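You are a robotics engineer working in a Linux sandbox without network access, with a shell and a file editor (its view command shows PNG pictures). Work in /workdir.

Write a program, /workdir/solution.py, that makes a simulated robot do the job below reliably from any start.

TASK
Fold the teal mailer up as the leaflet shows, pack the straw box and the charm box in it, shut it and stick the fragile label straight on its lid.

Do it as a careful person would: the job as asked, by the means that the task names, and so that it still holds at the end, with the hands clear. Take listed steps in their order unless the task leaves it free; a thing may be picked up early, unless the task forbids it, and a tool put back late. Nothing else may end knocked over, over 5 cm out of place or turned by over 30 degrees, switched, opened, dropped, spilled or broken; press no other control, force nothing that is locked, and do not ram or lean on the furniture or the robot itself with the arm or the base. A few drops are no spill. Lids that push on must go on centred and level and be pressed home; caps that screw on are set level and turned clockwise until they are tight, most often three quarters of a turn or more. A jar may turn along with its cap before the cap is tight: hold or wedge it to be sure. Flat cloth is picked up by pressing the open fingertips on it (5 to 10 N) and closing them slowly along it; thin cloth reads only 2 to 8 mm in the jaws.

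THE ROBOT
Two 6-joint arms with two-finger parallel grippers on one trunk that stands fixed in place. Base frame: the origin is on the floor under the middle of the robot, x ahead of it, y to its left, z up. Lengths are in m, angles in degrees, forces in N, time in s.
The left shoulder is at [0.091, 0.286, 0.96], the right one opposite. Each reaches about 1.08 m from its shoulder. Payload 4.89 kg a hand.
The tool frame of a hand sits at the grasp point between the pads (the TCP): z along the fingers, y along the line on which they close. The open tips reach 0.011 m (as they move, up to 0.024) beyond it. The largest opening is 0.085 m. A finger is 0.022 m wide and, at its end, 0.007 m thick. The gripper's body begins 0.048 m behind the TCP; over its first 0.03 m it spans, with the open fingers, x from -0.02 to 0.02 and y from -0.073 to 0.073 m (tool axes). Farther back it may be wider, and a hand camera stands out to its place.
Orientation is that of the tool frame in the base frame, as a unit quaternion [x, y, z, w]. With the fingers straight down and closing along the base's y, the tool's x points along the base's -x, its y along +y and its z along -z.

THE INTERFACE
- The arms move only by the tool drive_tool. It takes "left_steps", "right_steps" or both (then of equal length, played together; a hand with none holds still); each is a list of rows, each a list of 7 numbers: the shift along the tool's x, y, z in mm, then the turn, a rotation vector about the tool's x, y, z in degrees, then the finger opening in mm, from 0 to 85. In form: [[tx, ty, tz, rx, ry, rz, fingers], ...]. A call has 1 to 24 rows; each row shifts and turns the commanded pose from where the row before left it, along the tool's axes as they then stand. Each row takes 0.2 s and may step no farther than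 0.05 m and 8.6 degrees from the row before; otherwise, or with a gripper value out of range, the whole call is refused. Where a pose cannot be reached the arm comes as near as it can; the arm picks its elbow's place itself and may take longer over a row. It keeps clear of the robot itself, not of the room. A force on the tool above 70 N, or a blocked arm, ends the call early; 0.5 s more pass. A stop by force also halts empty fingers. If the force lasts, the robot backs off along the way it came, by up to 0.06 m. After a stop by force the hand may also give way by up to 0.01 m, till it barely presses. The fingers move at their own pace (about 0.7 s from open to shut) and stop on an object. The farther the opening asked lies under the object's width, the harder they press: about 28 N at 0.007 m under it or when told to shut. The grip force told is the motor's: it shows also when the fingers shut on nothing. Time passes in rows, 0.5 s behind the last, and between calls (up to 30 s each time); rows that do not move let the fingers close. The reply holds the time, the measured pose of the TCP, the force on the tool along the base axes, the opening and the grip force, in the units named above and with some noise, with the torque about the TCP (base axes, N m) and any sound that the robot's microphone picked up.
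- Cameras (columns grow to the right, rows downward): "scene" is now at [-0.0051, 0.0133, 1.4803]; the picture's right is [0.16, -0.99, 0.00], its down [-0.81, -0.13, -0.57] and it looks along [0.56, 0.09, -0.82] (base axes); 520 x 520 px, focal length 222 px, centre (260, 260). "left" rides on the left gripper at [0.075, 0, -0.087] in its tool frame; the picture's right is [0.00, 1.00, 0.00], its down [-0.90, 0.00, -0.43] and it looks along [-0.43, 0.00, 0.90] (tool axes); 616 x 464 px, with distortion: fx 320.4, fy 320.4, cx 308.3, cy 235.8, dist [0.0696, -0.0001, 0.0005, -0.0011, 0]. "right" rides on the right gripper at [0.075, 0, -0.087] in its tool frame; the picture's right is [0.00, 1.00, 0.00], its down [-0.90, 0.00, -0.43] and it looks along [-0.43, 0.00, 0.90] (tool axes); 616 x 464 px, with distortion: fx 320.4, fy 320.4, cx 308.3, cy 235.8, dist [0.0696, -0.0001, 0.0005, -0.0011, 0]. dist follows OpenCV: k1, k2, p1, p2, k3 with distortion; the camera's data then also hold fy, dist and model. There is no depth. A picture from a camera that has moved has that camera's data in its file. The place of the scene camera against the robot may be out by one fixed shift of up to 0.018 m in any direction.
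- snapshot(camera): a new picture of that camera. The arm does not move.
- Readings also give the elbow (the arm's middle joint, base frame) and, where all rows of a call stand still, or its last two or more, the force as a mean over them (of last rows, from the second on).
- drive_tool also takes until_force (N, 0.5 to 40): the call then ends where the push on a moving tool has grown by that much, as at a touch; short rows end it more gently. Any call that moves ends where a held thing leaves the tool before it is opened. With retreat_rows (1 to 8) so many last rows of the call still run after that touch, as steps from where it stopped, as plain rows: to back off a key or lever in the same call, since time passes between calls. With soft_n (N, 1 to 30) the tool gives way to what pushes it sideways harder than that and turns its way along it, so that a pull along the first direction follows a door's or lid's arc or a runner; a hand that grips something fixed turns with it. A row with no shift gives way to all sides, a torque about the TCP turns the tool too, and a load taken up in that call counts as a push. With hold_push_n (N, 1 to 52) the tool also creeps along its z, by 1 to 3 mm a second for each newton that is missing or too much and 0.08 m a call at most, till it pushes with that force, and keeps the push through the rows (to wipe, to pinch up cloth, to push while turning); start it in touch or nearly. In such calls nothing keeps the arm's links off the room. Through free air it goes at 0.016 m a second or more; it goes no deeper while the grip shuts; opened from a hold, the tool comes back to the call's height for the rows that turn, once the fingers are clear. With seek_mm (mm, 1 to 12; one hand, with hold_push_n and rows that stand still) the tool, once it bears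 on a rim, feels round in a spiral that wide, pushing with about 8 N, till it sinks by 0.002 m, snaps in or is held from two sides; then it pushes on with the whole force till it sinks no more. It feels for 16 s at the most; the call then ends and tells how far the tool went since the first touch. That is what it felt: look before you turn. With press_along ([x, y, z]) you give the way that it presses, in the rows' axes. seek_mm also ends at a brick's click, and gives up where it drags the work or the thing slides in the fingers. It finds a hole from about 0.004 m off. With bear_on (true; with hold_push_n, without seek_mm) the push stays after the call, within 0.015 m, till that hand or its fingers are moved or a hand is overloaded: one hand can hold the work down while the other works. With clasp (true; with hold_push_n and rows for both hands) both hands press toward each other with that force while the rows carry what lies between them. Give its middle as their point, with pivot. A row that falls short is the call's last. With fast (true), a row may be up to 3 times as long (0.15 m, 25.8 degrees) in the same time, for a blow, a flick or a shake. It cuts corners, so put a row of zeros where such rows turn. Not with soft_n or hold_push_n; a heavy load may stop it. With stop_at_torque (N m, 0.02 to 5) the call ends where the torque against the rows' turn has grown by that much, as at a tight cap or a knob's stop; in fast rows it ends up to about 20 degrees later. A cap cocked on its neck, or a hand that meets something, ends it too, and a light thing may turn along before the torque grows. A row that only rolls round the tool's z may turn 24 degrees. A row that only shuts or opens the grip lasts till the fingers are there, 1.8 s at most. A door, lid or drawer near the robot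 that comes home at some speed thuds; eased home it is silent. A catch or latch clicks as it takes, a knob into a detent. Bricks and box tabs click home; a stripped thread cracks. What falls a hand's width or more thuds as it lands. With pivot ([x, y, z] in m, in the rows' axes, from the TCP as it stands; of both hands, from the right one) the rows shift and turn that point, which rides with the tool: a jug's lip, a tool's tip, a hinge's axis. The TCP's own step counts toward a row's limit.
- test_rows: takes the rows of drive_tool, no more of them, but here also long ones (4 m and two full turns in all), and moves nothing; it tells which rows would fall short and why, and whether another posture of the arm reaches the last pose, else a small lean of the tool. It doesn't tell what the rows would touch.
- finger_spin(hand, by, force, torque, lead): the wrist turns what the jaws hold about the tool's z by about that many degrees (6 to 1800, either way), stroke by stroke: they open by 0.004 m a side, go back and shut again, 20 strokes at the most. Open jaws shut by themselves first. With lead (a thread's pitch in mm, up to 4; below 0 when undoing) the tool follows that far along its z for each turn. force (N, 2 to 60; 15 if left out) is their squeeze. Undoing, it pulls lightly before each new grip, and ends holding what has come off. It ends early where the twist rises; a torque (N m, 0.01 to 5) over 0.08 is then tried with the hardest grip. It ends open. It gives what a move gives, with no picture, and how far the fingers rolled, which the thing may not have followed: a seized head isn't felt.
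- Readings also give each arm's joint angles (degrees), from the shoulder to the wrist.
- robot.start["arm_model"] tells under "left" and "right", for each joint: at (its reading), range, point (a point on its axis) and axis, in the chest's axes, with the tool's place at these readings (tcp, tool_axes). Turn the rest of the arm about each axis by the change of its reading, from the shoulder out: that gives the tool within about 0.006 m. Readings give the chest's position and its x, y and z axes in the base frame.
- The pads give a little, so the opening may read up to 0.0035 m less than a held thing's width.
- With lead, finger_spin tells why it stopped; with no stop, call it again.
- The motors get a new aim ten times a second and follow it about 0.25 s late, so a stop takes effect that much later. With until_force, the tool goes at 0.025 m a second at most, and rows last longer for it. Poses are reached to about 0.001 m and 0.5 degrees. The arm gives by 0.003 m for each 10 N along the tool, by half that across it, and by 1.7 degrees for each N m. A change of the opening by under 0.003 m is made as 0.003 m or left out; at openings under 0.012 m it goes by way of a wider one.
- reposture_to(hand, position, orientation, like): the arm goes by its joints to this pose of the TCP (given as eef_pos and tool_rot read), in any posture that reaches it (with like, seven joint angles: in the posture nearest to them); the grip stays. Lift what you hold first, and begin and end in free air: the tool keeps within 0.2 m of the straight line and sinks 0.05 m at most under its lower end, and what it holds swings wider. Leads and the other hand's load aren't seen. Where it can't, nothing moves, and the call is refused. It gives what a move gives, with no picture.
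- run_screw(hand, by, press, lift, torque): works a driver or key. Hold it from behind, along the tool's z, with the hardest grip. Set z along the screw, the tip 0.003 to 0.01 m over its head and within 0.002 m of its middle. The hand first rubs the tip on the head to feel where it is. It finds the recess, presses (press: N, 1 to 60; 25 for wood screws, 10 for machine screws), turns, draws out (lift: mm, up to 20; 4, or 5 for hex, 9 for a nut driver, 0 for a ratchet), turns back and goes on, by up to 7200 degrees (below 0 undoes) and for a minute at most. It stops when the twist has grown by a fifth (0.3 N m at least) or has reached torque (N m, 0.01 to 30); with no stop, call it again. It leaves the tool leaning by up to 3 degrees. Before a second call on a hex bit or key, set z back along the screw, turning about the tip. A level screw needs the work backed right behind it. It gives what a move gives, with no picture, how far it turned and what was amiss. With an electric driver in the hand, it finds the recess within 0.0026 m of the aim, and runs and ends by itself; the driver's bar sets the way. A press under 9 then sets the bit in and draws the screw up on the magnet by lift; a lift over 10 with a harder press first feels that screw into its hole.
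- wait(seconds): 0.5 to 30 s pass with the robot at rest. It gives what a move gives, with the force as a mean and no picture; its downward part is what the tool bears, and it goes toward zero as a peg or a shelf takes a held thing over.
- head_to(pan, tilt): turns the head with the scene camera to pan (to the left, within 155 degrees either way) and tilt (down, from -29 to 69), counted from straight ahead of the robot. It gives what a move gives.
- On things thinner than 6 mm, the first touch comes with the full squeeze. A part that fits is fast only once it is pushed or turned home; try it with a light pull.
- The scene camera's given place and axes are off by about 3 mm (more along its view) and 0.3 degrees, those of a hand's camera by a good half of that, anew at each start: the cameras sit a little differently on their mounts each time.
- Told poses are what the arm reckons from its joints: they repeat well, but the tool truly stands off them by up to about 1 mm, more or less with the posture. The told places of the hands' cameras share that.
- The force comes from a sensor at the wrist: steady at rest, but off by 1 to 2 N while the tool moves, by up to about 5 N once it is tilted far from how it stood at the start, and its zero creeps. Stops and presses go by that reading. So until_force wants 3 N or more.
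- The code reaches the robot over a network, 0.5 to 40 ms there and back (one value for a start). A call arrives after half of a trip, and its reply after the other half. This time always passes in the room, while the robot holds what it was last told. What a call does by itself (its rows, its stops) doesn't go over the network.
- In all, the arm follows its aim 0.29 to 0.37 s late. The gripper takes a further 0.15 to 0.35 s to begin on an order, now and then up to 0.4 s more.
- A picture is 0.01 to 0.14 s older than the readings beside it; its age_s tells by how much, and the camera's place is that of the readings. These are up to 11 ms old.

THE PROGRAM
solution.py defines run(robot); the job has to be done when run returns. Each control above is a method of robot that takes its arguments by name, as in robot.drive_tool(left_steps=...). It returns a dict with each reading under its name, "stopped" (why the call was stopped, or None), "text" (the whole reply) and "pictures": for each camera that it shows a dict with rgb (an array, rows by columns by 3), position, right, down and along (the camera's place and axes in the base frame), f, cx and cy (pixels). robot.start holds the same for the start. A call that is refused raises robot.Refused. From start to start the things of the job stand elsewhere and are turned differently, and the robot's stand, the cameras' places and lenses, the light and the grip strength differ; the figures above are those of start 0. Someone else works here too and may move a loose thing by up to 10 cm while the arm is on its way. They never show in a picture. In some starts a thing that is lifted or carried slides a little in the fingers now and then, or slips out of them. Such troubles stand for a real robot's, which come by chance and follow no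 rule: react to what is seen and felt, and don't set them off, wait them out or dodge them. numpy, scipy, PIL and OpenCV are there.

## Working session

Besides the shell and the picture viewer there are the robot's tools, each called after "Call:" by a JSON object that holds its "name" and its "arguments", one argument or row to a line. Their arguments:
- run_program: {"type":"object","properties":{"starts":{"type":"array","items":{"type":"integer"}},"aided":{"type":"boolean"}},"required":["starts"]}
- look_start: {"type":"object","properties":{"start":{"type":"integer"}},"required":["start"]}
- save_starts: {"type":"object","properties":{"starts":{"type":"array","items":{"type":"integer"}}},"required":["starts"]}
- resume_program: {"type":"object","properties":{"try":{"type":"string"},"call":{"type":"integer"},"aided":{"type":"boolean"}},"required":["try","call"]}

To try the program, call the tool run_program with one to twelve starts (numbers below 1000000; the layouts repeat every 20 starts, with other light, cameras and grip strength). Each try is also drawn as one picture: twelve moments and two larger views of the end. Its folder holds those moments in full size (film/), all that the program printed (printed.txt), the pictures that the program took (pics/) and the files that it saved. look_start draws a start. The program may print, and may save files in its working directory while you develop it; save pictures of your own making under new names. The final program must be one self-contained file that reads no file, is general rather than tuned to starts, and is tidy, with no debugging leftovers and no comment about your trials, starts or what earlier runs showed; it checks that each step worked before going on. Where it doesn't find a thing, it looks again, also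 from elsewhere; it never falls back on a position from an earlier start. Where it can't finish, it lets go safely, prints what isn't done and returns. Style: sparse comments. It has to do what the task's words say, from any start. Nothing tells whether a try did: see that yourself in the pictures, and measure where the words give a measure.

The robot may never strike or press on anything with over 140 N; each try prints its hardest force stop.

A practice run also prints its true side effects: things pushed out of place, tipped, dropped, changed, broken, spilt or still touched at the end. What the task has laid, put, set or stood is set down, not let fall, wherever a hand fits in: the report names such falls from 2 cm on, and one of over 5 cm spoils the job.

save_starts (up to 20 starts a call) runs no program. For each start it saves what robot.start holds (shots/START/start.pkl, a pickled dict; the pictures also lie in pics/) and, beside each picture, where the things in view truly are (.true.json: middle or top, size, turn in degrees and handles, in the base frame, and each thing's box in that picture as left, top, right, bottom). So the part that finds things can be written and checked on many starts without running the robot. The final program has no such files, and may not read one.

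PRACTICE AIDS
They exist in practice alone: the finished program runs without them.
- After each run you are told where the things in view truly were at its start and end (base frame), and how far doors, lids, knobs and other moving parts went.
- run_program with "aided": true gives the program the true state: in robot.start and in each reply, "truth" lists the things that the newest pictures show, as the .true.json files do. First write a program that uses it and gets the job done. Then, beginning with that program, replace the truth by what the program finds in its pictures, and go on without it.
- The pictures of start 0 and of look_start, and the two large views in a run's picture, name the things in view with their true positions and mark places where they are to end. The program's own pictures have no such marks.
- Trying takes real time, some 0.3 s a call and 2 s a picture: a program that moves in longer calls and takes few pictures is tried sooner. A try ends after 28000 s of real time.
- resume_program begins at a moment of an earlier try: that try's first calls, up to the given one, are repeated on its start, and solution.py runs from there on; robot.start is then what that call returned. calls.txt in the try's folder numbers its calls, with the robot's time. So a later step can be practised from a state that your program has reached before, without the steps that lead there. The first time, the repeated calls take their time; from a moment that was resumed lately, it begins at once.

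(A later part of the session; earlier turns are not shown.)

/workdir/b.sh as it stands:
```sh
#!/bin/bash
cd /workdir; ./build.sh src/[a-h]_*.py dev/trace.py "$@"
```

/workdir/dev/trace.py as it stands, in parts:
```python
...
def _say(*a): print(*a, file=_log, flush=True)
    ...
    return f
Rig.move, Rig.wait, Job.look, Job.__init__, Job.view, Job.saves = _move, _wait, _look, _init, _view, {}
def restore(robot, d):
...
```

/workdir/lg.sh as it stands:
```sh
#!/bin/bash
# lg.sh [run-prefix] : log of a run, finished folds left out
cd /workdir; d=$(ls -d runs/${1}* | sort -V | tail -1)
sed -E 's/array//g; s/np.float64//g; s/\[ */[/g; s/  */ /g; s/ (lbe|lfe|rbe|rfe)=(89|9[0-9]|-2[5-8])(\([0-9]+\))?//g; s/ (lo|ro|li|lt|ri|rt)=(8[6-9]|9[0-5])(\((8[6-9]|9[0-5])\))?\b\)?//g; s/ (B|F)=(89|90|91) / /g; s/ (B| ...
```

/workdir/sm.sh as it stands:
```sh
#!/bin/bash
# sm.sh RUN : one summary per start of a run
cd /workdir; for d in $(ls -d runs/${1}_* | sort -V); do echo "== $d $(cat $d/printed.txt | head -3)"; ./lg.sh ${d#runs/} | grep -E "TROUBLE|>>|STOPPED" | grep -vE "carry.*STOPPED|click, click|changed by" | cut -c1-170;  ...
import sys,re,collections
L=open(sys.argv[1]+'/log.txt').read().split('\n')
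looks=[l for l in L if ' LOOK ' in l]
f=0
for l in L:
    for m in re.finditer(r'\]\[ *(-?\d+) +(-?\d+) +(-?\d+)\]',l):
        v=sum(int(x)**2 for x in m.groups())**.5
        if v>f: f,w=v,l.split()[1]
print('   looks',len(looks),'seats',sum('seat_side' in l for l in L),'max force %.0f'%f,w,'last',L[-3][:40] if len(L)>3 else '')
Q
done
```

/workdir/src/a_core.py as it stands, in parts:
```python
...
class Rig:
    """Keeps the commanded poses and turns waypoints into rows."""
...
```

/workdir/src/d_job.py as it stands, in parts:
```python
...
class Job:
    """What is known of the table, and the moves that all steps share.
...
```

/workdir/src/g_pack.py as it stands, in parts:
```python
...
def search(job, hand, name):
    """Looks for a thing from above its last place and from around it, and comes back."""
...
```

Call:
{"name": "run_program", "arguments": {
  "starts": [41,42,44,45,48,49],
  "aided": true
}}

```text
start 41: the program ran to its end; ended at 698 s after 346 calls; force stops 0; side effects: none; picture: runs/077_start41/film.png
truly, at the start (base frame, m): teal mailer middle [0.563, 0.028, 0.741], turned -76.0 degrees; straw box middle [0.581, 0.426, 0.749], turned -95.0 degrees; teal mailer inside top [0.566, 0.029, 0.743], turned -76.0 degrees; charm box middle [0.663, 0.394, 0.75], turned -95.0 degrees; fragile label middle [0.637, -0.301, 0.815], turned -88.0 degrees; teal mailer right wall top middle [0.606, -0.143, 0.741], turned to 0.0 degrees (shut 90.0, open 0.0); teal mailer right inner wall middle [0.615, -0.177, 0.741], turned to 0.0 degrees (shut 90.0, open 0.0); teal mailer right outer wall middle [0.597, -0.108, 0.741], turned to 0.0 degrees (shut 90.0, open 0.0); label feeder middle [0.674, -0.3, 0.777], turned -88.0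 degrees; teal mailer right back ear middle [0.69, -0.078, 0.741], turned to 0.0 degrees (shut 90.0, open 0.0); teal mailer right front ear middle [0.501, -0.126, 0.741], turned to -0.0 degrees (shut 90.0, open 0.0); teal mailer right lid wing middle [0.784, -0.041, 0.741], turned to 0.0 degrees (shut 90.0, open 0.0); teal mailer back wall middle [0.659, 0.053, 0.741], turned to -0.0 degrees (shut 90.0, open 0.0); teal mailer left inner wall middle [0.51, 0.234, 0.741], turned to 0.0 degrees (shut 90.0, open 0.0); teal mailer front wall middle [0.467, 0.004, 0.741], turned to 0.0 degrees (shut 90.0, open 0.0); teal mailer left wall top middle [0.519, 0.2, 0.741], turned to 0.0 degrees (shut 90.0, open 0.0)
truly, at the end (base frame, m): fragile label middle [0.513, 0.041, 0.806], turned -92.0 degrees; teal mailer right wall top middle [0.508, -0.045, 0.806], turned to 91.3 degrees (shut 90.0, open 0.0); teal mailer left wall top middle [0.522, 0.165, 0.806], turned to 91.8 degrees (shut 90.0, open 0.0); teal mailer right outer wall middle [0.508, -0.048, 0.774], turned to 89.6 degrees (shut 90.0, open 0.0); teal mailer left outer wall middle [0.522, 0.169, 0.774], turned to 89.6 degrees (shut 90.0, open 0.0); teal mailer right lid wing middle [0.51, -0.033, 0.78], turned to 98.2 degrees (shut 90.0, open 0.0); teal mailer right inner wall middle [0.509, -0.041, 0.774], turned to 88.0 degrees (shut 90.0, open 0.0); teal mailer left lid wing middle [0.522, 0.153, 0.78], turned to 98.8 degrees (shut 90.0, open 0.0); teal mailer left inner wall middle [0.522, 0.162, 0.774], turned to 87.6 degrees (shut 90.0, open 0.0); teal mailer lid middle [0.516, 0.06, 0.804], turned to 91.5 degrees (shut 90.0, open 0.0); teal mailer front wall middle [0.449, 0.065, 0.774], turned to 89.5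 degrees (shut 90.0, open 0.0); teal mailer tuck flap middle [0.452, 0.065, 0.773], turned to 88.1 degrees (shut 90.0, open 0.0); teal mailer back wall middle [0.581, 0.056, 0.774], turned to 90.6 degrees (shut 90.0, open 0.0); label feeder middle [0.674, -0.3, 0.777], turned -88.0 degrees
truly, parts that move: teal mailer right wall top turns from 90 (shut) to 0 (open) degrees: 0 at the start, -0.3 to 98.8 on the way, 91.3 at the end; teal mailer right inner wall turns from 90 (shut) to 0 (open) degrees: 0 at the start, 0 to 110.4 on the way, 88 at the end; teal mailer right outer wall turns from 90 (shut) to 0 (open) degrees: 0 at the start, -0.1 to 90.5 on the way, 89.6 at the end; teal mailer right back ear turns from 90 (shut) to 0 (open) degrees: 0 at the start, -63.1 to 166.3 on the way, 89.6 at the end; teal mailer right front ear turns from 90 (shut) to 0 (open) degrees: -0 at the start, -7.5 to 163.7 on the way, 89.6 at the end; teal mailer right lid wing turns from 90 (shut) to 0 (open) degrees: 0 at the start, 0 to 167.9 on the way, 98.2 at the end; teal mailer back wall turns from 90 (shut) to 0 (open) degrees: -0 at the start, -0 to 157.7 on the way, 90.6 at the end; teal mailer left inner wall turns from 90 (shut) to 0 (open) degrees: 0 at the start, -0.1 to 111 on the way, 87.6 at the end

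start 42: the program ran to its end; ended at 656 s after 326 calls; force stops 0; side effects: none; picture: runs/077_start42/film.png
truly, at the start (base frame, m): teal mailer middle [0.711, 0.032, 0.741], turned -53.0 degrees; straw box middle [0.717, 0.426, 0.749], turned -75.0 degrees; teal mailer inside top [0.714, 0.035, 0.743], turned -53.0 degrees; charm box middle [0.816, 0.376, 0.75], turned -94.0 degrees; fragile label middle [0.786, -0.31, 0.815], turned -91.0 degrees; teal mailer left inner wall middle [0.584, 0.202, 0.741], turned to 0.0 degrees (shut 90.0, open 0.0); teal mailer left wall top middle [0.605, 0.174, 0.741], turned to 0.0 degrees (shut 90.0, open 0.0); teal mailer left outer wall middle [0.627, 0.145, 0.741], turned to 0.0 degrees (shut 90.0, open 0.0); teal mailer left back ear middle [0.709, 0.199, 0.741], turned to 0.0 degrees (shut 90.0, open 0.0); teal mailer front wall middle [0.632, -0.027, 0.741], turned to 0.0 degrees (shut 90.0, open 0.0); teal mailer left front ear middle [0.552, 0.082, 0.741], turned to -0.0 degrees (shut 90.0, open 0.0); teal mailer right front ear middle [0.714, -0.134, 0.741], turned to -0.0 degrees (shut 90.0, open 0.0); teal mailer left lid wing middle [0.797, 0.248, 0.741], turned to 0.0 degrees (shut 90.0, open 0.0); teal mailer back wall middle [0.791, 0.092, 0.741], turned to -0.0 degrees (shut 90.0, open 0.0); teal mailer right outer wall middle [0.796, -0.081, 0.741], turned to 0.0 degrees (shut 90.0, open 0.0); teal mailer right wall top middle [0.817, -0.109, 0.741], turned to 0.0 degrees (shut 90.0, open 0.0)
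truly, at the end (base frame, m): fragile label middle [0.666, 0.044, 0.806], turned -85.0 degrees; teal mailer right wall top middle [0.672, -0.042, 0.806], turned to 93.2 degrees (shut 90.0, open 0.0); teal mailer left wall top middle [0.661, 0.168, 0.807], turned to 83.7 degrees (shut 90.0, open 0.0); teal mailer right outer wall middle [0.673, -0.045, 0.774], turned to 89.6 degrees (shut 90.0, open 0.0); teal mailer left outer wall middle [0.661, 0.172, 0.774], turned to 89.6 degrees (shut 90.0, open 0.0); teal mailer right lid wing middle [0.672, -0.03, 0.78], turned to 98.4 degrees (shut 90.0, open 0.0); teal mailer right inner wall middle [0.672, -0.038, 0.774], turned to 86.1 degrees (shut 90.0, open 0.0); teal mailer left inner wall middle [0.661, 0.164, 0.775], turned to 95.7 degrees (shut 90.0, open 0.0); teal mailer left lid wing middle [0.662, 0.157, 0.78], turned to 98.1 degrees (shut 90.0, open 0.0); teal mailer lid middle [0.668, 0.063, 0.804], turned to 91.5 degrees (shut 90.0, open 0.0); teal mailer front wall middle [0.6, 0.06, 0.774], turned to 89.4 degrees (shut 90.0, open 0.0); teal mailer tuck flap middle [0.603, 0.06, 0.773], turned to 88.1 degrees (shut 90.0, open 0.0); teal mailer back wall middle [0.733, 0.067, 0.774], turned to 90.6 degrees (shut 90.0, open 0.0); label feeder middle [0.824, -0.311, 0.777], turned -91.0 degrees
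truly, parts that move: teal mailer left inner wall turns from 90 (shut) to 0 (open) degrees: 0 at the start, 0 to 114.8 on the way, 95.7 at the end; teal mailer left wall top turns from 90 (shut) to 0 (open) degrees: 0 at the start, 0 to 86.1 on the way, 83.7 at the end; teal mailer left outer wall turns from 90 (shut) to 0 (open) degrees: 0 at the start, 0 to 90.6 on the way, 89.6 at the end; teal mailer left back ear turns from 90 (shut) to 0 (open) degrees: 0 at the start, -60.2 to 165.6 on the way, 89.6 at the end; teal mailer front wall turns from 90 (shut) to 0 (open) degrees: 0 at the start, 0 to 139.7 on the way, 89.4 at the end; teal mailer left front ear turns from 90 (shut) to 0 (open) degrees: -0 at the start, -9.9 to 163.1 on the way, 89.6 at the end; teal mailer right front ear turns from 90 (shut) to 0 (open) degrees: -0 at the start, -9.9 to 164.7 on the way, 89.6 at the end; teal mailer left lid wing turns from 90 (shut) to 0 (open) degrees: 0 at the start, 0 to 166.7 on the way, 98.1 at the end

start 44: the program ran to its end; ended at 693 s after 353 calls; force stops 0; side effects: none; picture: runs/077_start44/film.png
truly, at the start (base frame, m): teal mailer middle [0.634, 0.023, 0.741], turned -63.0 degrees; straw box middle [0.635, 0.314, 0.749], turned -94.0 degrees; teal mailer inside top [0.637, 0.025, 0.743], turned -63.0 degrees; charm box middle [0.715, 0.318, 0.75], turned -95.0 degrees; fragile label middle [0.678, -0.409, 0.815], turned -104.0 degrees; teal mailer left inner wall middle [0.536, 0.211, 0.741], turned to 0.0 degrees (shut 90.0, open 0.0); teal mailer left wall top middle [0.552, 0.18, 0.741], turned to 0.0 degrees (shut 90.0, open 0.0); teal mailer right front ear middle [0.609, -0.142, 0.741], turned to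 -0.0 degrees (shut 90.0, open 0.0); teal mailer left outer wall middle [0.569, 0.148, 0.741], turned to 0.0 degrees (shut 90.0, open 0.0); teal mailer left back ear middle [0.658, 0.188, 0.741], turned to 0.0 degrees (shut 90.0, open 0.0); teal mailer front wall middle [0.546, -0.022, 0.741], turned to 0.0 degrees (shut 90.0, open 0.0); teal mailer left front ear middle [0.485, 0.098, 0.741], turned to -0.0 degrees (shut 90.0, open 0.0); teal mailer right outer wall middle [0.699, -0.102, 0.741], turned to 0.0 degrees (shut 90.0, open 0.0); teal mailer right wall top middle [0.715, -0.134, 0.741], turned to 0.0 degrees (shut 90.0, open 0.0); teal mailer right inner wall middle [0.731, -0.165, 0.741], turned to 0.0 degrees (shut 90.0, open 0.0); teal mailer left lid wing middle [0.753, 0.222, 0.741], turned to 0.0 degrees (shut 90.0, open 0.0)
truly, at the end (base frame, m): fragile label middle [0.568, -0.074, 0.806], turned -84.0 degrees; teal mailer right wall top middle [0.576, -0.161, 0.806], turned to 93.3 degrees (shut 90.0, open 0.0); teal mailer left wall top middle [0.562, 0.049, 0.806], turned to 92.3 degrees (shut 90.0, open 0.0); teal mailer right outer wall middle [0.577, -0.164, 0.774], turned to 89.6 degrees (shut 90.0, open 0.0); teal mailer left outer wall middle [0.562, 0.053, 0.774], turned to 89.6 degrees (shut 90.0, open 0.0); teal mailer right lid wing middle [0.576, -0.149, 0.78], turned to 98.1 degrees (shut 90.0, open 0.0); teal mailer left lid wing middle [0.563, 0.037, 0.78], turned to 99.7 degrees (shut 90.0, open 0.0); teal mailer right inner wall middle [0.576, -0.157, 0.774], turned to 86.0 degrees (shut 90.0, open 0.0); teal mailer left inner wall middle [0.562, 0.046, 0.774], turned to 87.1 degrees (shut 90.0, open 0.0); teal mailer lid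 middle [0.57, -0.055, 0.804], turned to 91.5 degrees (shut 90.0, open 0.0); teal mailer front wall middle [0.502, -0.06, 0.774], turned to 89.4 degrees (shut 90.0, open 0.0); teal mailer tuck flap middle [0.506, -0.06, 0.773], turned to 88.1 degrees (shut 90.0, open 0.0); label feeder middle [0.715, -0.418, 0.777], turned -104.0 degrees; teal mailer back wall middle [0.635, -0.051, 0.774], turned to 90.6 degrees (shut 90.0, open 0.0)
truly, parts that move: teal mailer left inner wall turns from 90 (shut) to 0 (open) degrees: 0 at the start, 0 to 110.5 on the way, 87.1 at the end; teal mailer left wall top turns from 90 (shut) to 0 (open) degrees: 0 at the start, 0 to 96.7 on the way, 92.3 at the end; teal mailer right front ear turns from 90 (shut) to 0 (open) degrees: -0 at the start, -10.4 to 165.4 on the way, 89.6 at the end; teal mailer left outer wall turns from 90 (shut) to 0 (open) degrees: 0 at the start, 0 to 90.7 on the way, 89.6 at the end; teal mailer left back ear turns from 90 (shut) to 0 (open) degrees: 0 at the start, -62.8 to 165.8 on the way, 89.6 at the end; teal mailer front wall turns from 90 (shut) to 0 (open) degrees: 0 at the start, 0 to 139.9 on the way, 89.4 at the end; teal mailer left front ear turns from 90 (shut) to 0 (open) degrees: -0 at the start, -10.4 to 163.1 on the way, 89.6 at the end; teal mailer right outer wall turns from 90 (shut) to 0 (open) degrees: 0 at the start, -0.1 to 90.6 on the way, 89.6 at the end

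start 45: the program ran to its end; ended at 657 s after 320 calls; force stops 0; side effects: none; picture: runs/077_start45/film.png
truly, at the start (base frame, m): teal mailer middle [0.706, 0.031, 0.741], turned -64.0 degrees; straw box middle [0.68, 0.402, 0.749], turned -81.0 degrees; teal mailer inside top [0.71, 0.033, 0.743], turned -64.0 degrees; charm box middle [0.793, 0.376, 0.75], turned -118.0 degrees; fragile label middle [0.747, -0.333, 0.815], turned -86.0 degrees; label feeder middle [0.785, -0.33, 0.777], turned -86.0 degrees; teal mailer left inner wall middle [0.613, 0.222, 0.741], turned to 0.0 degrees (shut 90.0, open 0.0); teal mailer left wall top middle [0.629, 0.19, 0.741], turned to 0.0 degrees (shut 90.0, open 0.0); teal mailer right front ear middle [0.677, -0.133, 0.741], turned to -0.0 degrees (shut 90.0, open 0.0); teal mailer left outer wall middle [0.644, 0.158, 0.741], turned to 0.0 degrees (shut 90.0, open 0.0); teal mailer right inner wall middle [0.799, -0.16, 0.741], turned to 0.0 degrees (shut 90.0, open 0.0); teal mailer left front ear middle [0.559, 0.11, 0.741], turned to -0.0 degrees (shut 90.0, open 0.0); teal mailer right wall top middle [0.783, -0.128, 0.741], turned to 0.0 degrees (shut 90.0, open 0.0); teal mailer right outer wall middle [0.768, -0.096, 0.741], turned to 0.0 degrees (shut 90.0, open 0.0); teal mailer left back ear middle [0.735, 0.195, 0.741], turned to 0.0 degrees (shut 90.0, open 0.0); teal mailer front wall middle [0.617, -0.012, 0.741], turned to 0.0 degrees (shut 90.0, open 0.0)
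truly, at the end (base frame, m): fragile label middle [0.612, 0.028, 0.806], turned -87.0 degrees; teal mailer right wall top middle [0.617, -0.059, 0.807], turned to 89.8 degrees (shut 90.0, open 0.0); teal mailer left wall top middle [0.608, 0.151, 0.807], turned to 89.3 degrees (shut 90.0, open 0.0); teal mailer right outer wall middle [0.617, -0.062, 0.774], turned to 89.6 degrees (shut 90.0, open 0.0); teal mailer left outer wall middle [0.608, 0.154, 0.774], turned to 89.6 degrees (shut 90.0, open 0.0); teal mailer right lid wing middle [0.617, -0.047, 0.78], turned to 99.4 degrees (shut 90.0, open 0.0); teal mailer right inner wall middle [0.617, -0.055, 0.775], turned to 89.5 degrees (shut 90.0, open 0.0); teal mailer left lid wing middle [0.609, 0.139, 0.78], turned to 98.4 degrees (shut 90.0, open 0.0); teal mailer left inner wall middle [0.608, 0.147, 0.775], turned to 90.1 degrees (shut 90.0, open 0.0); teal mailer lid middle [0.613, 0.046, 0.804], turned to 91.5 degrees (shut 90.0, open 0.0); teal mailer front wall middle [0.546, 0.043, 0.774], turned to 89.4 degrees (shut 90.0, open 0.0); teal mailer tuck flap middle [0.549, 0.043, 0.773], turned to 88.1 degrees (shut 90.0, open 0.0); teal mailer back wall middle [0.678, 0.049, 0.774], turned to 90.6 degrees (shut 90.0, open 0.0); label feeder middle [0.785, -0.33, 0.777], turned -86.0 degrees
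truly, parts that move: teal mailer left inner wall turns from 90 (shut) to 0 (open) degrees: 0 at the start, 0 to 110.3 on the way, 90.1 at the end; teal mailer left wall top turns from 90 (shut) to 0 (open) degrees: 0 at the start, 0 to 97.6 on the way, 89.3 at the end; teal mailer right front ear turns from 90 (shut) to 0 (open) degrees: -0 at the start, -8.4 to 162.7 on the way, 89.6 at the end; teal mailer left outer wall turns from 90 (shut) to 0 (open) degrees: 0 at the start, -0.2 to 90.8 on the way, 89.6 at the end; teal mailer right inner wall turns from 90 (shut) to 0 (open) degrees: 0 at the start, 0 to 110.3 on the way, 89.5 at the end; teal mailer left front ear turns from 90 (shut) to 0 (open) degrees: -0 at the start, -8.4 to 165.7 on the way, 89.6 at the end; teal mailer right wall top turns from 90 (shut) to 0 (open) degrees: 0 at the start, -0.3 to 98.8 on the way, 89.8 at the end; teal mailer right outer wall turns from 90 (shut) to 0 (open) degrees: 0 at the start, -0.1 to 90.5 on the way, 89.6 at the end

start 48: the program ran to its end; ended at 732 s after 370 calls; force stops 0; side effects: none; picture: runs/077_start48/film.png
truly, at the start (base frame, m): teal mailer middle [0.696, -0.021, 0.741], turned -52.0 degrees; straw box middle [0.665, 0.379, 0.749], turned -69.0 degrees; teal mailer inside top [0.699, -0.018, 0.743], turned -52.0 degrees; charm box middle [0.787, 0.348, 0.75], turned -104.0 degrees; fragile label middle [0.724, -0.361, 0.815], turned -66.0 degrees; teal mailer right front ear middle [0.702, -0.187, 0.741], turned to -0.0 degrees (shut 90.0, open 0.0); teal mailer front wall middle [0.618, -0.081, 0.741], turned to 0.0 degrees (shut 90.0, open 0.0); label feeder middle [0.759, -0.346, 0.777], turned -66.0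 degrees; teal mailer left inner wall middle [0.566, 0.147, 0.741], turned to 0.0 degrees (shut 90.0, open 0.0); teal mailer left wall top middle [0.588, 0.119, 0.741], turned to 0.0 degrees (shut 90.0, open 0.0); teal mailer right outer wall middle [0.783, -0.132, 0.741], turned to 0.0 degrees (shut 90.0, open 0.0); teal mailer left front ear middle [0.536, 0.026, 0.741], turned to -0.0 degrees (shut 90.0, open 0.0); teal mailer left back ear middle [0.69, 0.146, 0.741], turned to 0.0 degrees (shut 90.0, open 0.0); teal mailer right wall top middle [0.805, -0.16, 0.741], turned to 0.0 degrees (shut 90.0, open 0.0); teal mailer left outer wall middle [0.61, 0.091, 0.741], turned to 0.0 degrees (shut 90.0, open 0.0); teal mailer right inner wall middle [0.826, -0.188, 0.741], turned to 0.0 degrees (shut 90.0, open 0.0)
truly, at the end (base frame, m): fragile label middle [0.624, 0.001, 0.806], turned -90.0 degrees; teal mailer left wall top middle [0.626, 0.125, 0.807], turned to 77.1 degrees (shut 90.0, open 0.0); teal mailer right wall top middle [0.623, -0.085, 0.806], turned to 93.3 degrees (shut 90.0, open 0.0); teal mailer left outer wall middle [0.626, 0.129, 0.774], turned to 89.7 degrees (shut 90.0, open 0.0); teal mailer right outer wall middle [0.623, -0.088, 0.774], turned to 89.6 degrees (shut 90.0, open 0.0); teal mailer left inner wall middle [0.625, 0.122, 0.776], turned to 102.1 degrees (shut 90.0, open 0.0); teal mailer left lid wing middle [0.626, 0.114, 0.78], turned to 97.9 degrees (shut 90.0, open 0.0); teal mailer right lid wing middle [0.624, -0.073, 0.78], turned to 99.2 degrees (shut 90.0, open 0.0); teal mailer right inner wall middle [0.623, -0.081, 0.774], turned to 86.0 degrees (shut 90.0, open 0.0); teal mailer lid middle [0.625, 0.02, 0.804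], turned to 91.5 degrees (shut 90.0, open 0.0); teal mailer front wall middle [0.558, 0.021, 0.774], turned to 89.6 degrees (shut 90.0, open 0.0); teal mailer tuck flap middle [0.561, 0.021, 0.773], turned to 88.1 degrees (shut 90.0, open 0.0); teal mailer back wall middle [0.69, 0.019, 0.774], turned to 90.6 degrees (shut 90.0, open 0.0); label feeder middle [0.759, -0.346, 0.777], turned -66.0 degrees
truly, parts that move: teal mailer right front ear turns from 90 (shut) to 0 (open) degrees: -0 at the start, -11.5 to 161.9 on the way, 89.6 at the end; teal mailer front wall turns from 90 (shut) to 0 (open) degrees: 0 at the start, 0 to 140.4 on the way, 89.6 at the end; teal mailer left inner wall turns from 90 (shut) to 0 (open) degrees: 0 at the start, 0 to 120.6 on the way, 102.1 at the end; teal mailer left wall top turns from 90 (shut) to 0 (open) degrees: 0 at the start, 0 to 80.7 on the way, 77.1 at the end; teal mailer right outer wall turns from 90 (shut) to 0 (open) degrees: 0 at the start, -0.1 to 90.5 on the way, 89.6 at the end; teal mailer left front ear turns from 90 (shut) to 0 (open) degrees: -0 at the start, -11.5 to 164.4 on the way, 89.6 at the end; teal mailer left back ear turns from 90 (shut) to 0 (open) degrees: 0 at the start, -60.8 to 164.8 on the way, 89.6 at the end; teal mailer right wall top turns from 90 (shut) to 0 (open) degrees: 0 at the start, -0.3 to 98.8 on the way, 93.3 at the end
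Stopped: the label is not seen straight on the lid. Not done: label.

start 49: the program ran to its end; ended at 690 s after 362 calls; force stops 0; side effects: none; picture: runs/077_start49/film.png
truly, at the start (base frame, m): teal mailer middle [0.671, 0.025, 0.741], turned -83.0 degrees; straw box middle [0.688, 0.37, 0.749], turned -77.0 degrees; teal mailer inside top [0.675, 0.026, 0.743], turned -83.0 degrees; charm box middle [0.789, 0.32, 0.75], turned -86.0 degrees; fragile label middle [0.742, -0.39, 0.815], turned -83.0 degrees; teal mailer right inner wall middle [0.696, -0.186, 0.741], turned to 0.0 degrees (shut 90.0, open 0.0); teal mailer right wall top middle [0.692, -0.151, 0.741], turned to 0.0 degrees (shut 90.0, open 0.0); teal mailer right outer wall middle [0.687, -0.115, 0.741], turned to 0.0 degrees (shut 90.0, open 0.0); teal mailer right front ear middle [0.59, -0.12, 0.741], turned to -0.0 degrees (shut 90.0, open 0.0); teal mailer right back ear middle [0.784, -0.098, 0.741], turned to 0.0 degrees (shut 90.0, open 0.0); label feeder middle [0.78, -0.386, 0.777], turned -83.0 degrees; teal mailer front wall middle [0.573, 0.014, 0.741], turned to 0.0 degrees (shut 90.0, open 0.0); teal mailer left inner wall middle [0.646, 0.236, 0.741], turned to 0.0 degrees (shut 90.0, open 0.0); teal mailer back wall middle [0.77, 0.037, 0.741], turned to -0.0 degrees (shut 90.0, open 0.0); teal mailer right lid wing middle [0.882, -0.072, 0.741], turned to 0.0 degrees (shut 90.0, open 0.0); teal mailer left wall top middle [0.65, 0.201, 0.741], turned to 0.0 degrees (shut 90.0, open 0.0)
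truly, at the end (base frame, m): fragile label middle [0.626, -0.019, 0.806], turned -89.0 degrees; teal mailer right wall top middle [0.624, -0.108, 0.806], turned to 92.3 degrees (shut 90.0, open 0.0); teal mailer left wall top middle [0.624, 0.103, 0.806], turned to 90.8 degrees (shut 90.0, open 0.0); teal mailer right outer wall middle [0.624, -0.111, 0.774], turned to 89.6 degrees (shut 90.0, open 0.0); teal mailer left outer wall middle [0.624, 0.106, 0.774], turned to 89.6 degrees (shut 90.0, open 0.0); teal mailer right lid wing middle [0.625, -0.096, 0.78], turned to 98.6 degrees (shut 90.0, open 0.0); teal mailer right inner wall middle [0.624, -0.104, 0.774], turned to 87.1 degrees (shut 90.0, open 0.0); teal mailer left lid wing middle [0.624, 0.091, 0.78], turned to 99.0 degrees (shut 90.0, open 0.0); teal mailer left inner wall middle [0.624, 0.099, 0.774], turned to 88.6 degrees (shut 90.0, open 0.0); teal mailer lid middle [0.625, -0.003, 0.804], turned to 91.5 degrees (shut 90.0, open 0.0); teal mailer front wall middle [0.557, -0.003, 0.774], turned to 89.4 degrees (shut 90.0, open 0.0); teal mailer tuck flap middle [0.561, -0.003, 0.773], turned to 88.1 degrees (shut 90.0, open 0.0); teal mailer back wall middle [0.69, -0.002, 0.774], turned to 90.6 degrees (shut 90.0, open 0.0); label feeder middle [0.78, -0.386, 0.777], turned -83.0 degrees
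truly, parts that move: teal mailer right inner wall turns from 90 (shut) to 0 (open) degrees: 0 at the start, 0 to 113 on the way, 87.1 at the end; teal mailer right wall top turns from 90 (shut) to 0 (open) degrees: 0 at the start, -0.3 to 98.9 on the way, 92.3 at the end; teal mailer right outer wall turns from 90 (shut) to 0 (open) degrees: 0 at the start, -0.1 to 90.6 on the way, 89.6 at the end; teal mailer right front ear turns from 90 (shut) to 0 (open) degrees: -0 at the start, -10.4 to 163.4 on the way, 89.7 at the end; teal mailer right back ear turns from 90 (shut) to 0 (open) degrees: 0 at the start, -57.2 to 167.4 on the way, 89.6 at the end; teal mailer front wall turns from 90 (shut) to 0 (open) degrees: 0 at the start, 0 to 139.9 on the way, 89.4 at the end; teal mailer left inner wall turns from 90 (shut) to 0 (open) degrees: 0 at the start, 0 to 112.7 on the way, 88.6 at the end; teal mailer back wall turns from 90 (shut) to 0 (open) degrees: -0 at the start, -0 to 156 on the way, 90.6 at the end
```

```bash
cd /workdir && python3 - <<'P'
def sub(f,a,b):
    s=open(f).read(); assert s.count(a)==1,(f,a,s.count(a)); open(f,'w').write(s.replace(a,b))
sub('dev/trace.py',"""Rig.move, Rig.wait, Job.look, Job.__init__, Job.view, Job.saves""","""_r0 = Rig.resync
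def _resync(s, hands):
    b = dict(s.aim); _r0(s, hands)
    for h in hands:
        if s.aim[h] is not b[h]: _say('#%d RESYNC' % s.robot.n, h, s.aim[h][0] - b[h][0], '%.1f' % np.degrees(Rotation.from_matrix(s.aim[h][1].T @ b[h][1]).magnitude()))
Rig.resync = _resync
Rig.move, Rig.wait, Job.look, Job.__init__, Job.view, Job.saves""")
sub('sm.sh','TROUBLE|>>|STOPPED','TROUBLE|>>|STOPPED|RESYNC')
P
./sm.sh 077; grep -E "seat_side|roll_side|click" runs/077_start48/log.txt | sed -E 's/\[ */[/g; s/  */ /g; s/ (lbe|lfe|rbe|rfe|B|F)=[0-9]+//g' | cut -c1-150 | head -50
```

```text
== runs/077_start41 
 >> 177 stopped in row 6 (left hand): the held thing left the tool; the commanded pose is now the measured one
 >> 217 stopped in row 6 (right hand): the held thing left the tool; the commanded pose is now the measured one
   looks 26 seats 16 max force 36 fold_back:943 last #346 LOOK label_lid:1463 moved [0.4 1.1]
== runs/077_start42 
 >> 196 stopped in row 6 (right hand): the held thing left the tool; the commanded pose is now the measured one
   looks 24 seats 20 max force 32 fold_back:943 last #326 LOOK label_lid:1463 moved [-0.2  0.
== runs/077_start44 
#13 TROUBLE Failed('a fingertip is not on the table') ['slide']
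 >> 191 stopped in row 1 (left hand): the held thing left the tool; the commanded pose is now the measured one
 >> 223 stopped in row 6 (right hand): the held thing left the tool; the commanded pose is now the measured one
   looks 26 seats 24 max force 33 fold_back:943 last #353 LOOK label_lid:1463 moved [0.4 0.6]
== runs/077_start45 
 >> 148 stopped in row 7 (left hand): the held thing left the tool; the commanded pose is now the measured one
 >> 152 stopped in row 6 (left hand): the held thing left the tool; the commanded pose is now the measured one
   looks 24 seats 16 max force 31 fold_back:943 last #320 LOOK label_lid:1463 moved [0.2 0.3]
== runs/077_start48 Stopped: the label is not seen straight on the lid. Not done: label.
 >> 182 stopped in row 6 (left hand): the held thing left the tool; the commanded pose is now the measured one
 >> 236 stopped in row 1 (right hand): the held thing left the tool; the commanded pose is now the measured one
 >> 246 stopped in row 6 (right hand): the held thing left the tool; the commanded pose is now the measured one
#364 TROUBLE Failed('the label is not seen straight on the lid') ['label_lid']
   looks 27 seats 27 max force 33 fold_back:943 last #370 withdraw:707 | l[-205  -54  200][-2
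== runs/077_start49 
 >> 187 stopped in row 6 (left hand): the held thing left the tool; the commanded pose is now the measured one
 >> 228 stopped in row 7 (right hand): the held thing left the tool; the commanded pose is now the measured one
 >> 244 stopped in row 1 (right hand): the held thing left the tool; the commanded pose is now the measured one
   looks 27 seats 21 max force 30 fold_back:942 last #362 LOOK label_lid:1463 moved [1.  0.8]
#173 roll_side:1090 | l[-249 -43 36][0 2 -1] w0.0/30 r[45 -67 34][-2 0 5] w2.8/32 | [0 0 2] 0 t0 li=25
#174 roll_side:1091 | l[-236 -43 7][0 2 -2] w0.0/30 r[45 -67 34][-2 -1 6] w2.8/33 | [0 0 2] 0 t0 li=25
#175 roll_side:1094 | l[-80 -6 109][-1 2 0] w0.0/31 r[46 -66 34][1 0 6] w2.8/33 | [1 0 1] 0 t0 li=45 lo=82 lt=10
#176 roll_side:1094 | l[-102 -6 87][-1 3 -1] w0.0/30 r[46 -66 34][1 0 6] w2.8/32 | [1 0 2] 0 t0 li=26 lo=90 lt=2
#177 roll_side:1095 | l[-111 -7 75][-1 2 0] w30.8/0 r[46 -67 34][0 0 7] w2.8/33 | [1 0 2] 0 t0 li=30 lo=90 lt=4
#178 roll_side:1098 | l[-99 -6 65][-1 4 5] w28.8/2 r[46 -66 34][2 0 6] w3.2/33 | [2 0 1] 0 t0 li=54 lo=91 lt=24
#179 roll_side:1098 | l[-99 -6 58][0 1 6] w21.6/2 r[46 -66 34][1 0 5] w2.8/33 | [2 0 1] 0 t0 li=63 lo=89 lt=58
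#180 roll_side:1098 | l[-92 -6 47][-1 2 2] w40.5/1 r[46 -66 34][0 0 6] w2.8/33 | [2 0 1] 0 t0 li=57 lo=90 lt=59
#181 roll_side:1098 | l[-85 -7 34][-1 2 2] w54.5/1 r[46 -66 34][1 0 6] w2.8/33 | [1 0 1] 0 t0 li=58 lo=90 lt=61
#183 roll_side:1098 | l[-96 -5 24][1 0 1] w27.6/1 r[45 -66 34][0 1 2] w2.8/33 | [1 1 1] 0 t0 li=97 lo=89 lt=59
#183 roll_side:1098 | l[-96 -5 24][1 0 1] w27.6/1 r[45 -66 34][0 1 2] w2.8/33 | [1 1 1] 0 t0 li=97 lo=89 lt=59
#184 roll_side:1099 | l[-98 -5 24][-1 -1 1] w28.1/2 r[45 -66 34][-1 0 3] w2.8/33 | [0 1 1] 0 t0 li=100 lo=90 lt=59
#185 roll_side:1100 | l[-106 -5 25][0 -1 0] w12.4/2 r[45 -66 34][-1 0 4] w2.8/33 | [0 1 2] 0 t0 li=117 lo=90 lt=61
#186 roll_side:1101 | l[-105 -5 25][0 -1 0] w9.2/32 r[45 -66 34][-1 0 3] w2.8/33 | [0 1 2] 0 t0 li=120 lo=90 lt=60
#187 roll_side:1104 | l[-105 -5 25][2 -1 0] w13.1/1 r[45 -66 34][-1 0 4] w2.8/33 | [0 1 1] 0 t0 li=118 lo=90 lt=58
#188 seat_side:1112 | l[-105 30 21][1 -1 -2] w13.1/1 r[45 -66 34][-3 1 3] w2.8/33 | [0 1 2] 0 t0 li=120 lo=90 lt=56
#189 seat_side:1113 | l[-105 30 21][0 -1 -2] w9.9/4 r[45 -66 34][-2 1 4] w2.8/33 | [0 1 2] 0 t0 li=120 lo=90 lt=58
#190 seat_side:1112 | l[-105 31 21][0 -1 -2] w14.7/1 r[45 -66 34][-2 1 3] w2.8/33 | [0 1 2] 0 t0 li=118 lo=90 lt=58
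#191 seat_side:1113 | l[-106 31 21][0 0 -2] w9.2/16 r[45 -66 34][-2 1 3] w2.8/33 | [0 1 1] 0 t0 li=121 lo=90 lt=59
#192 seat_side:1112 | l[-105 30 21][0 -1 -1] w14.5/1 r[45 -66 34][-2 0 4] w2.8/34 | [0 1 2] 0 t0 li=118 lo=90 lt=58
#193 seat_side:1113 | l[-105 30 21][-1 0 -2] w9.9/2 r[45 -66 34][-1 0 4] w2.8/33 | [0 1 2] 0 t0 li=120 lo=90 lt=59
#194 seat_side:1112 | l[-105 30 21][0 -1 -1] w14.0/0 r[45 -66 34][-1 0 4] w3.2/33 | [0 0 2] 0 t0 li=118 lo=90 lt=58
#195 seat_side:1113 | l[-106 30 21][-1 0 -2] w9.7/4 r[45 -66 34][-2 0 4] w3.2/33 | [0 1 2] 0 t0 li=120 lo=90 lt=60
#196 seat_side:1117 | l[-106 30 13][-1 0 5] w9.7/4 r[45 -66 34][-1 -1 5] w2.8/33 | [0 0 1] 0 t0 li=102 lo=90 lt=79
#197 seat_side:1112 | l[-106 30 21][-1 -1 -2] w14.0/0 r[45 -66 34][0 0 1] w2.8/33 | [0 1 2] 0 t0 li=107 lo=90 lt=72
#198 seat_side:1113 | l[-106 30 20][0 -1 -2] w9.2/4 r[45 -66 34][0 -1 4] w2.8/33 | [0 1 1] 0 t0 li=109 lo=90 lt=71
#199 seat_side:1112 | l[-105 31 20][-1 0 -2] w14.0/0 r[45 -66 34][0 0 4] w2.8/34 | [0 1 2] 0 t0 li=109 lo=90 lt=70
#200 seat_side:1113 | l[-105 30 20][-1 0 -2] w9.2/22 r[45 -66 34][0 0 4] w2.8/33 | [0 1 2] 0 t0 li=110 lo=90 lt=70
#201 seat_side:1112 | l[-105 30 21][0 0 -1] w14.5/0 r[45 -66 34][0 0 4] w2.8/33 | [0 1 1] 0 t0 li=109 lo=90 lt=67
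#202 seat_side:1113 | l[-106 30 20][0 -1 -2] w9.2/1 r[45 -66 34][0 0 4] w2.8/33 | [0 1 2] 0 t0 li=113 lo=90 lt=67
#203 seat_side:1112 | l[-105 30 21][0 0 -2] w14.5/1 r[45 -66 34][-1 0 3] w2.8/33 | [0 1 2] 0 t0 li=111 lo=90 lt=66
#204 seat_side:1113 | l[-106 30 20][-1 0 -2] w9.2/22 r[45 -66 34][-1 -1 3] w2.8/33 | [0 0 2] 0 t0 li=114 lo=90 lt=66
 >> 205 heard: click, click
#205 seat_side:1117 | l[-105 31 15][-2 -2 6] w9.2/22 r[45 -67 34][-1 0 3] w2.8/33 | [0 0 2] 0 t0 li=100 lo=90 lt=81
#206 seat_side:1120 | l[-206 -55 199][0 1 -1] w0.0/27 r[45 -67 34][0 -1 4] w2.8/33 | [0 0 2] 0 t0 li=100 lo=90 lt=80
#226 roll_side:1090 | l[-105 0 37][-1 0 3] w9.7/38 r[250 -42 36][0 0 0] w0.0/30 | [-1 -2 2] 0 t0 li=101 lo=90 lt=79 ri=24
#227 roll_side:1091 | l[-105 0 37][-1 -1 6] w9.7/37 r[236 -42 6][1 -1 0] w0.0/31 | [-1 -2 2] 0 t0 li=101 lo=90 lt=79 ri=24
#228 roll_side:1094 | l[-106 0 37][-2 -2 7] w9.7/38 r[80 -5 108][0 -1 2] w0.0/27 | [-1 -1 1] 0 t0 li=101 lo=90 lt=79 ri=41 ro=85 rt=9
#229 roll_side:1094 | l[-106 0 37][-3 -2 9] w9.7/38 r[103 -5 86][1 -1 0] w0.0/31 | [-1 -2 2] 0 t0 li=101 lo=90 lt=79 ri=25 ro=90 rt=2
#230 roll_side:1095 | l[-106 0 37][-3 -3 9] w9.7/38 r[112 -5 74][0 -1 2] w31.3/0 | [-1 -2 2] 0 t0 li=101 lo=90 lt=79 ri=29 ro=90 rt=5
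#231 roll_side:1098 | l[-106 0 37][-3 0 6] w9.7/38 r[99 -5 64][1 -2 6] w28.8/2 | [-2 -1 1] 0 t0 li=101 lo=90 lt=79 ri=49 ro=90 rt=31
#232 roll_side:1098 | l[-106 0 37][-2 1 8] w9.7/37 r[100 -4 56][0 0 5] w21.6/2 | [-1 -1 1] 0 t0 li=101 lo=90 lt=79 ri=46 ro=89 rt=77
#233 roll_side:1098 | l[-105 0 37][-1 0 8] w9.7/37 r[92 -4 46][-1 0 3] w40.5/1 | [-1 -1 2] 0 t0 li=101 lo=90 lt=79 ri=41 ro=90 rt=74
#234 roll_side:1098 | l[-105 0 37][-1 -1 4] w9.7/38 r[86 -5 33][0 0 2] w54.7/0 | [-1 -2 2] 0 t0 li=101 lo=90 lt=79 ri=43 ro=90 rt=76
#235 roll_side:1098 | l[-105 0 37][-1 0 5] w9.7/38 r[96 -5 25][-1 1 2] w25.5/2 | [-1 -2 2] 0 t0 li=102 lo=90 lt=79 ri=58 ro=90 rt=99
#237 roll_side:1099 | l[-104 0 37][0 -1 5] w9.7/38 r[98 -5 24][0 1 2] w29.7/1 | [1 -2 2] 0 t0 li=102 lo=90 lt=79 ri=58 ro=90 rt=98
#237 roll_side:1099 | l[-104 0 37][0 -1 5] w9.7/38 r[98 -5 24][0 1 2] w29.7/1 | [1 -2 2] 0 t0 li=102 lo=90 lt=79 ri=58 ro=90 rt=98
#238 roll_side:1100 | l[-103 0 36][2 0 6] w9.7/38 r[104 -5 27][-2 1 2] w16.3/15 | [2 -1 2] 0 t0 li=102 lo=90 lt=79 ri=98 ro=90 rt=73
#239 roll_side:1101 | l[-105 0 37][-1 1 7] w9.7/38 r[106 -5 26][2 -1 6] w9.2/29 | [0 -1 1] 0 t0 li=102 lo=90 lt=79 ri=112 ro=90 rt=68
#240 roll_side:1104 | l[-105 0 37][-1 -1 8] w9.7/38 r[106 -5 26][0 1 0] w13.1/0 | [0 -2 2] 0 t0 li=102 lo=90 lt=79 ri=110 ro=90 rt=69
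```

```bash
cd /workdir && cat > tools/sides.py <<'P'
import sys,glob,re
for pat in sys.argv[1:]:
  for d in sorted(glob.glob('runs/%s_*'%pat)):
    L=open(d+'/log.txt').read().split('\n')
    for h,k in (('l',0),('r',1)):
        out=[];seen=set()
        for l in L:
            m=re.match(r'#(\d+) (roll_side|seat_side):(\d+) \| l\[(.*?)\]\[(.*?)\] w(\S+) r\[(.*?)\]\[(.*?)\] w(\S+) \| (\[.*?\])?',l)
            if not m or m[1] in seen: continue
            seen.add(m[1])
            left=float(m[7].split()[0])<60
            if left!=(h=='l'): continue
            t=re.search(r' %st=(-?\d+)'%h,l); i=re.search(r' %si=(-?\d+)'%h,l)
            tip=[int(x) for x in m[4+3*k].split()]; off=[int(x) for x in m[10][1:-1].split()] if m[10] else [0,0,0]
            out.append((m[2],int(t[1]) if t else 0,int(i[1]) if i else 0,abs(tip[0]-off[0]),tip[2],m[6+3*k]))
        r=[o for o in out if o[0]=='roll_side']; s=[o for o in out if o[0]=='seat_side']
        if len(r)>10: print(d[5:],h,' '.join('%d/%d'%o[1:3] for o in r[4:13]),'| tips',r[5][3:5],r[6][3:5],r[6][5],'| seat',len(s),'%d/%d'%s[-1][1:3] if s else '')
P
python3 tools/sides.py 071 074 077
```

```text
071_start20 l 5/32 29/52 62/60 65/52 67/54 68/92 67/92 68/110 63/117 | tips (101, 64) (100, 57) 22 | seat 17 89/91
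071_start20 r 5/31 33/48 77/45 75/40 77/42 99/59 99/58 71/102 65/115 | tips (100, 64) (99, 56) 21 | seat 8 92/87
071_start31 l 5/30 34/44 79/41 78/37 81/38 94/63 96/62 70/103 69/111 | tips (101, 64) (99, 56) 22 | seat 8 92/87
071_start31 r 6/30 38/44 82/41 80/36 82/37 99/55 99/59 71/101 69/111 | tips (100, 63) (100, 55) 22 | seat 5 92/87
071_start38 l 5/32 30/49 65/55 67/48 70/50 70/86 70/88 65/110 60/119 | tips (100, 64) (99, 57) 22 | seat 17 0/65
074_start23 l 5/31 33/49 74/46 74/41 77/43 95/62 96/63 73/100 70/110 | tips (101, 64) (100, 56) 24 | seat 4 94/86
074_start23 r 5/31 34/47 79/43 76/39 79/41 98/57 98/60 77/92 72/108 | tips (101, 63) (100, 55) 22 | seat 4 94/86
074_start27 l 5/33 29/49 59/61 59/56 60/58 75/81 79/81 69/109 66/114 | tips (99, 65) (98, 58) 22 | seat 4 92/87
074_start27 r 5/30 30/49 73/46 74/42 76/43 98/57 98/61 75/95 70/110 | tips (101, 65) (101, 57) 24 | seat 4 94/86
074_start33 l 6/33 35/48 65/50 70/44 72/46 88/69 90/67 72/101 69/111 | tips (99, 64) (98, 58) 23 | seat 4 93/86
074_start33 r 6/34 32/49 57/64 59/57 60/58 78/79 79/81 70/103 68/112 | tips (98, 64) (98, 57) 23 | seat 13 93/86
074_start38 l 6/32 32/50 75/50 73/43 75/44 87/71 90/67 69/110 68/112 | tips (101, 64) (101, 56) 22 | seat 4 93/86
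074_start38 r 4/28 33/47 81/43 79/38 80/40 98/58 98/62 79/101 79/101 | tips (102, 64) (101, 55) 24 | seat 4 94/86
077_start41 l 4/28 25/53 71/52 70/46 72/48 91/65 93/65 71/101 69/111 | tips (102, 64) (101, 56) 22.8/2 | seat 6 94/86
077_start41 r 5/30 32/50 74/47 74/42 76/44 99/56 99/60 73/97 70/110 | tips (101, 64) (99, 56) 22.0/2 | seat 10 92/88
077_start42 l 4/27 26/51 60/56 68/50 70/51 75/83 74/86 69/111 65/115 | tips (102, 65) (102, 59) 21.8/3 | seat 10 86/93
077_start42 r 4/29 31/48 78/43 78/38 80/40 99/57 98/59 70/106 69/111 | tips (100, 65) (100, 57) 21.1/2 | seat 10 94/86
077_start44 l 5/30 30/47 73/45 74/40 77/42 94/66 97/61 69/109 70/110 | tips (102, 65) (101, 56) 23.7/1 | seat 13 94/86
077_start44 r 4/30 31/49 76/45 76/42 77/43 99/58 98/59 71/102 72/108 | tips (101, 64) (100, 56) 23.2/1 | seat 10 94/86
077_start45 l 5/33 34/49 81/43 77/40 78/42 97/58 98/60 73/97 70/110 | tips (101, 63) (101, 55) 21.7/2 | seat 6 90/89
077_start45 r 4/30 30/49 73/46 74/42 76/43 99/58 99/58 73/97 70/110 | tips (100, 64) (100, 57) 22.4/1 | seat 10 90/89
077_start48 l 4/30 24/54 58/63 59/57 61/58 59/97 59/100 61/117 60/120 | tips (101, 65) (101, 58) 21.6/2 | seat 19 80/100
077_start48 r 5/29 31/49 77/46 74/41 76/43 99/58 98/58 73/98 68/112 | tips (101, 64) (101, 56) 21.6/2 | seat 7 94/86
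077_start49 l 4/28 29/50 62/54 72/45 73/48 86/71 87/73 70/106 67/113 | tips (102, 64) (101, 59) 22.4/3 | seat 10 92/87
077_start49 r 5/31 33/48 78/44 74/40 76/43 99/59 99/58 71/101 67/113 | tips (100, 64) (99, 55) 22.0/1 | seat 10 93/87
```

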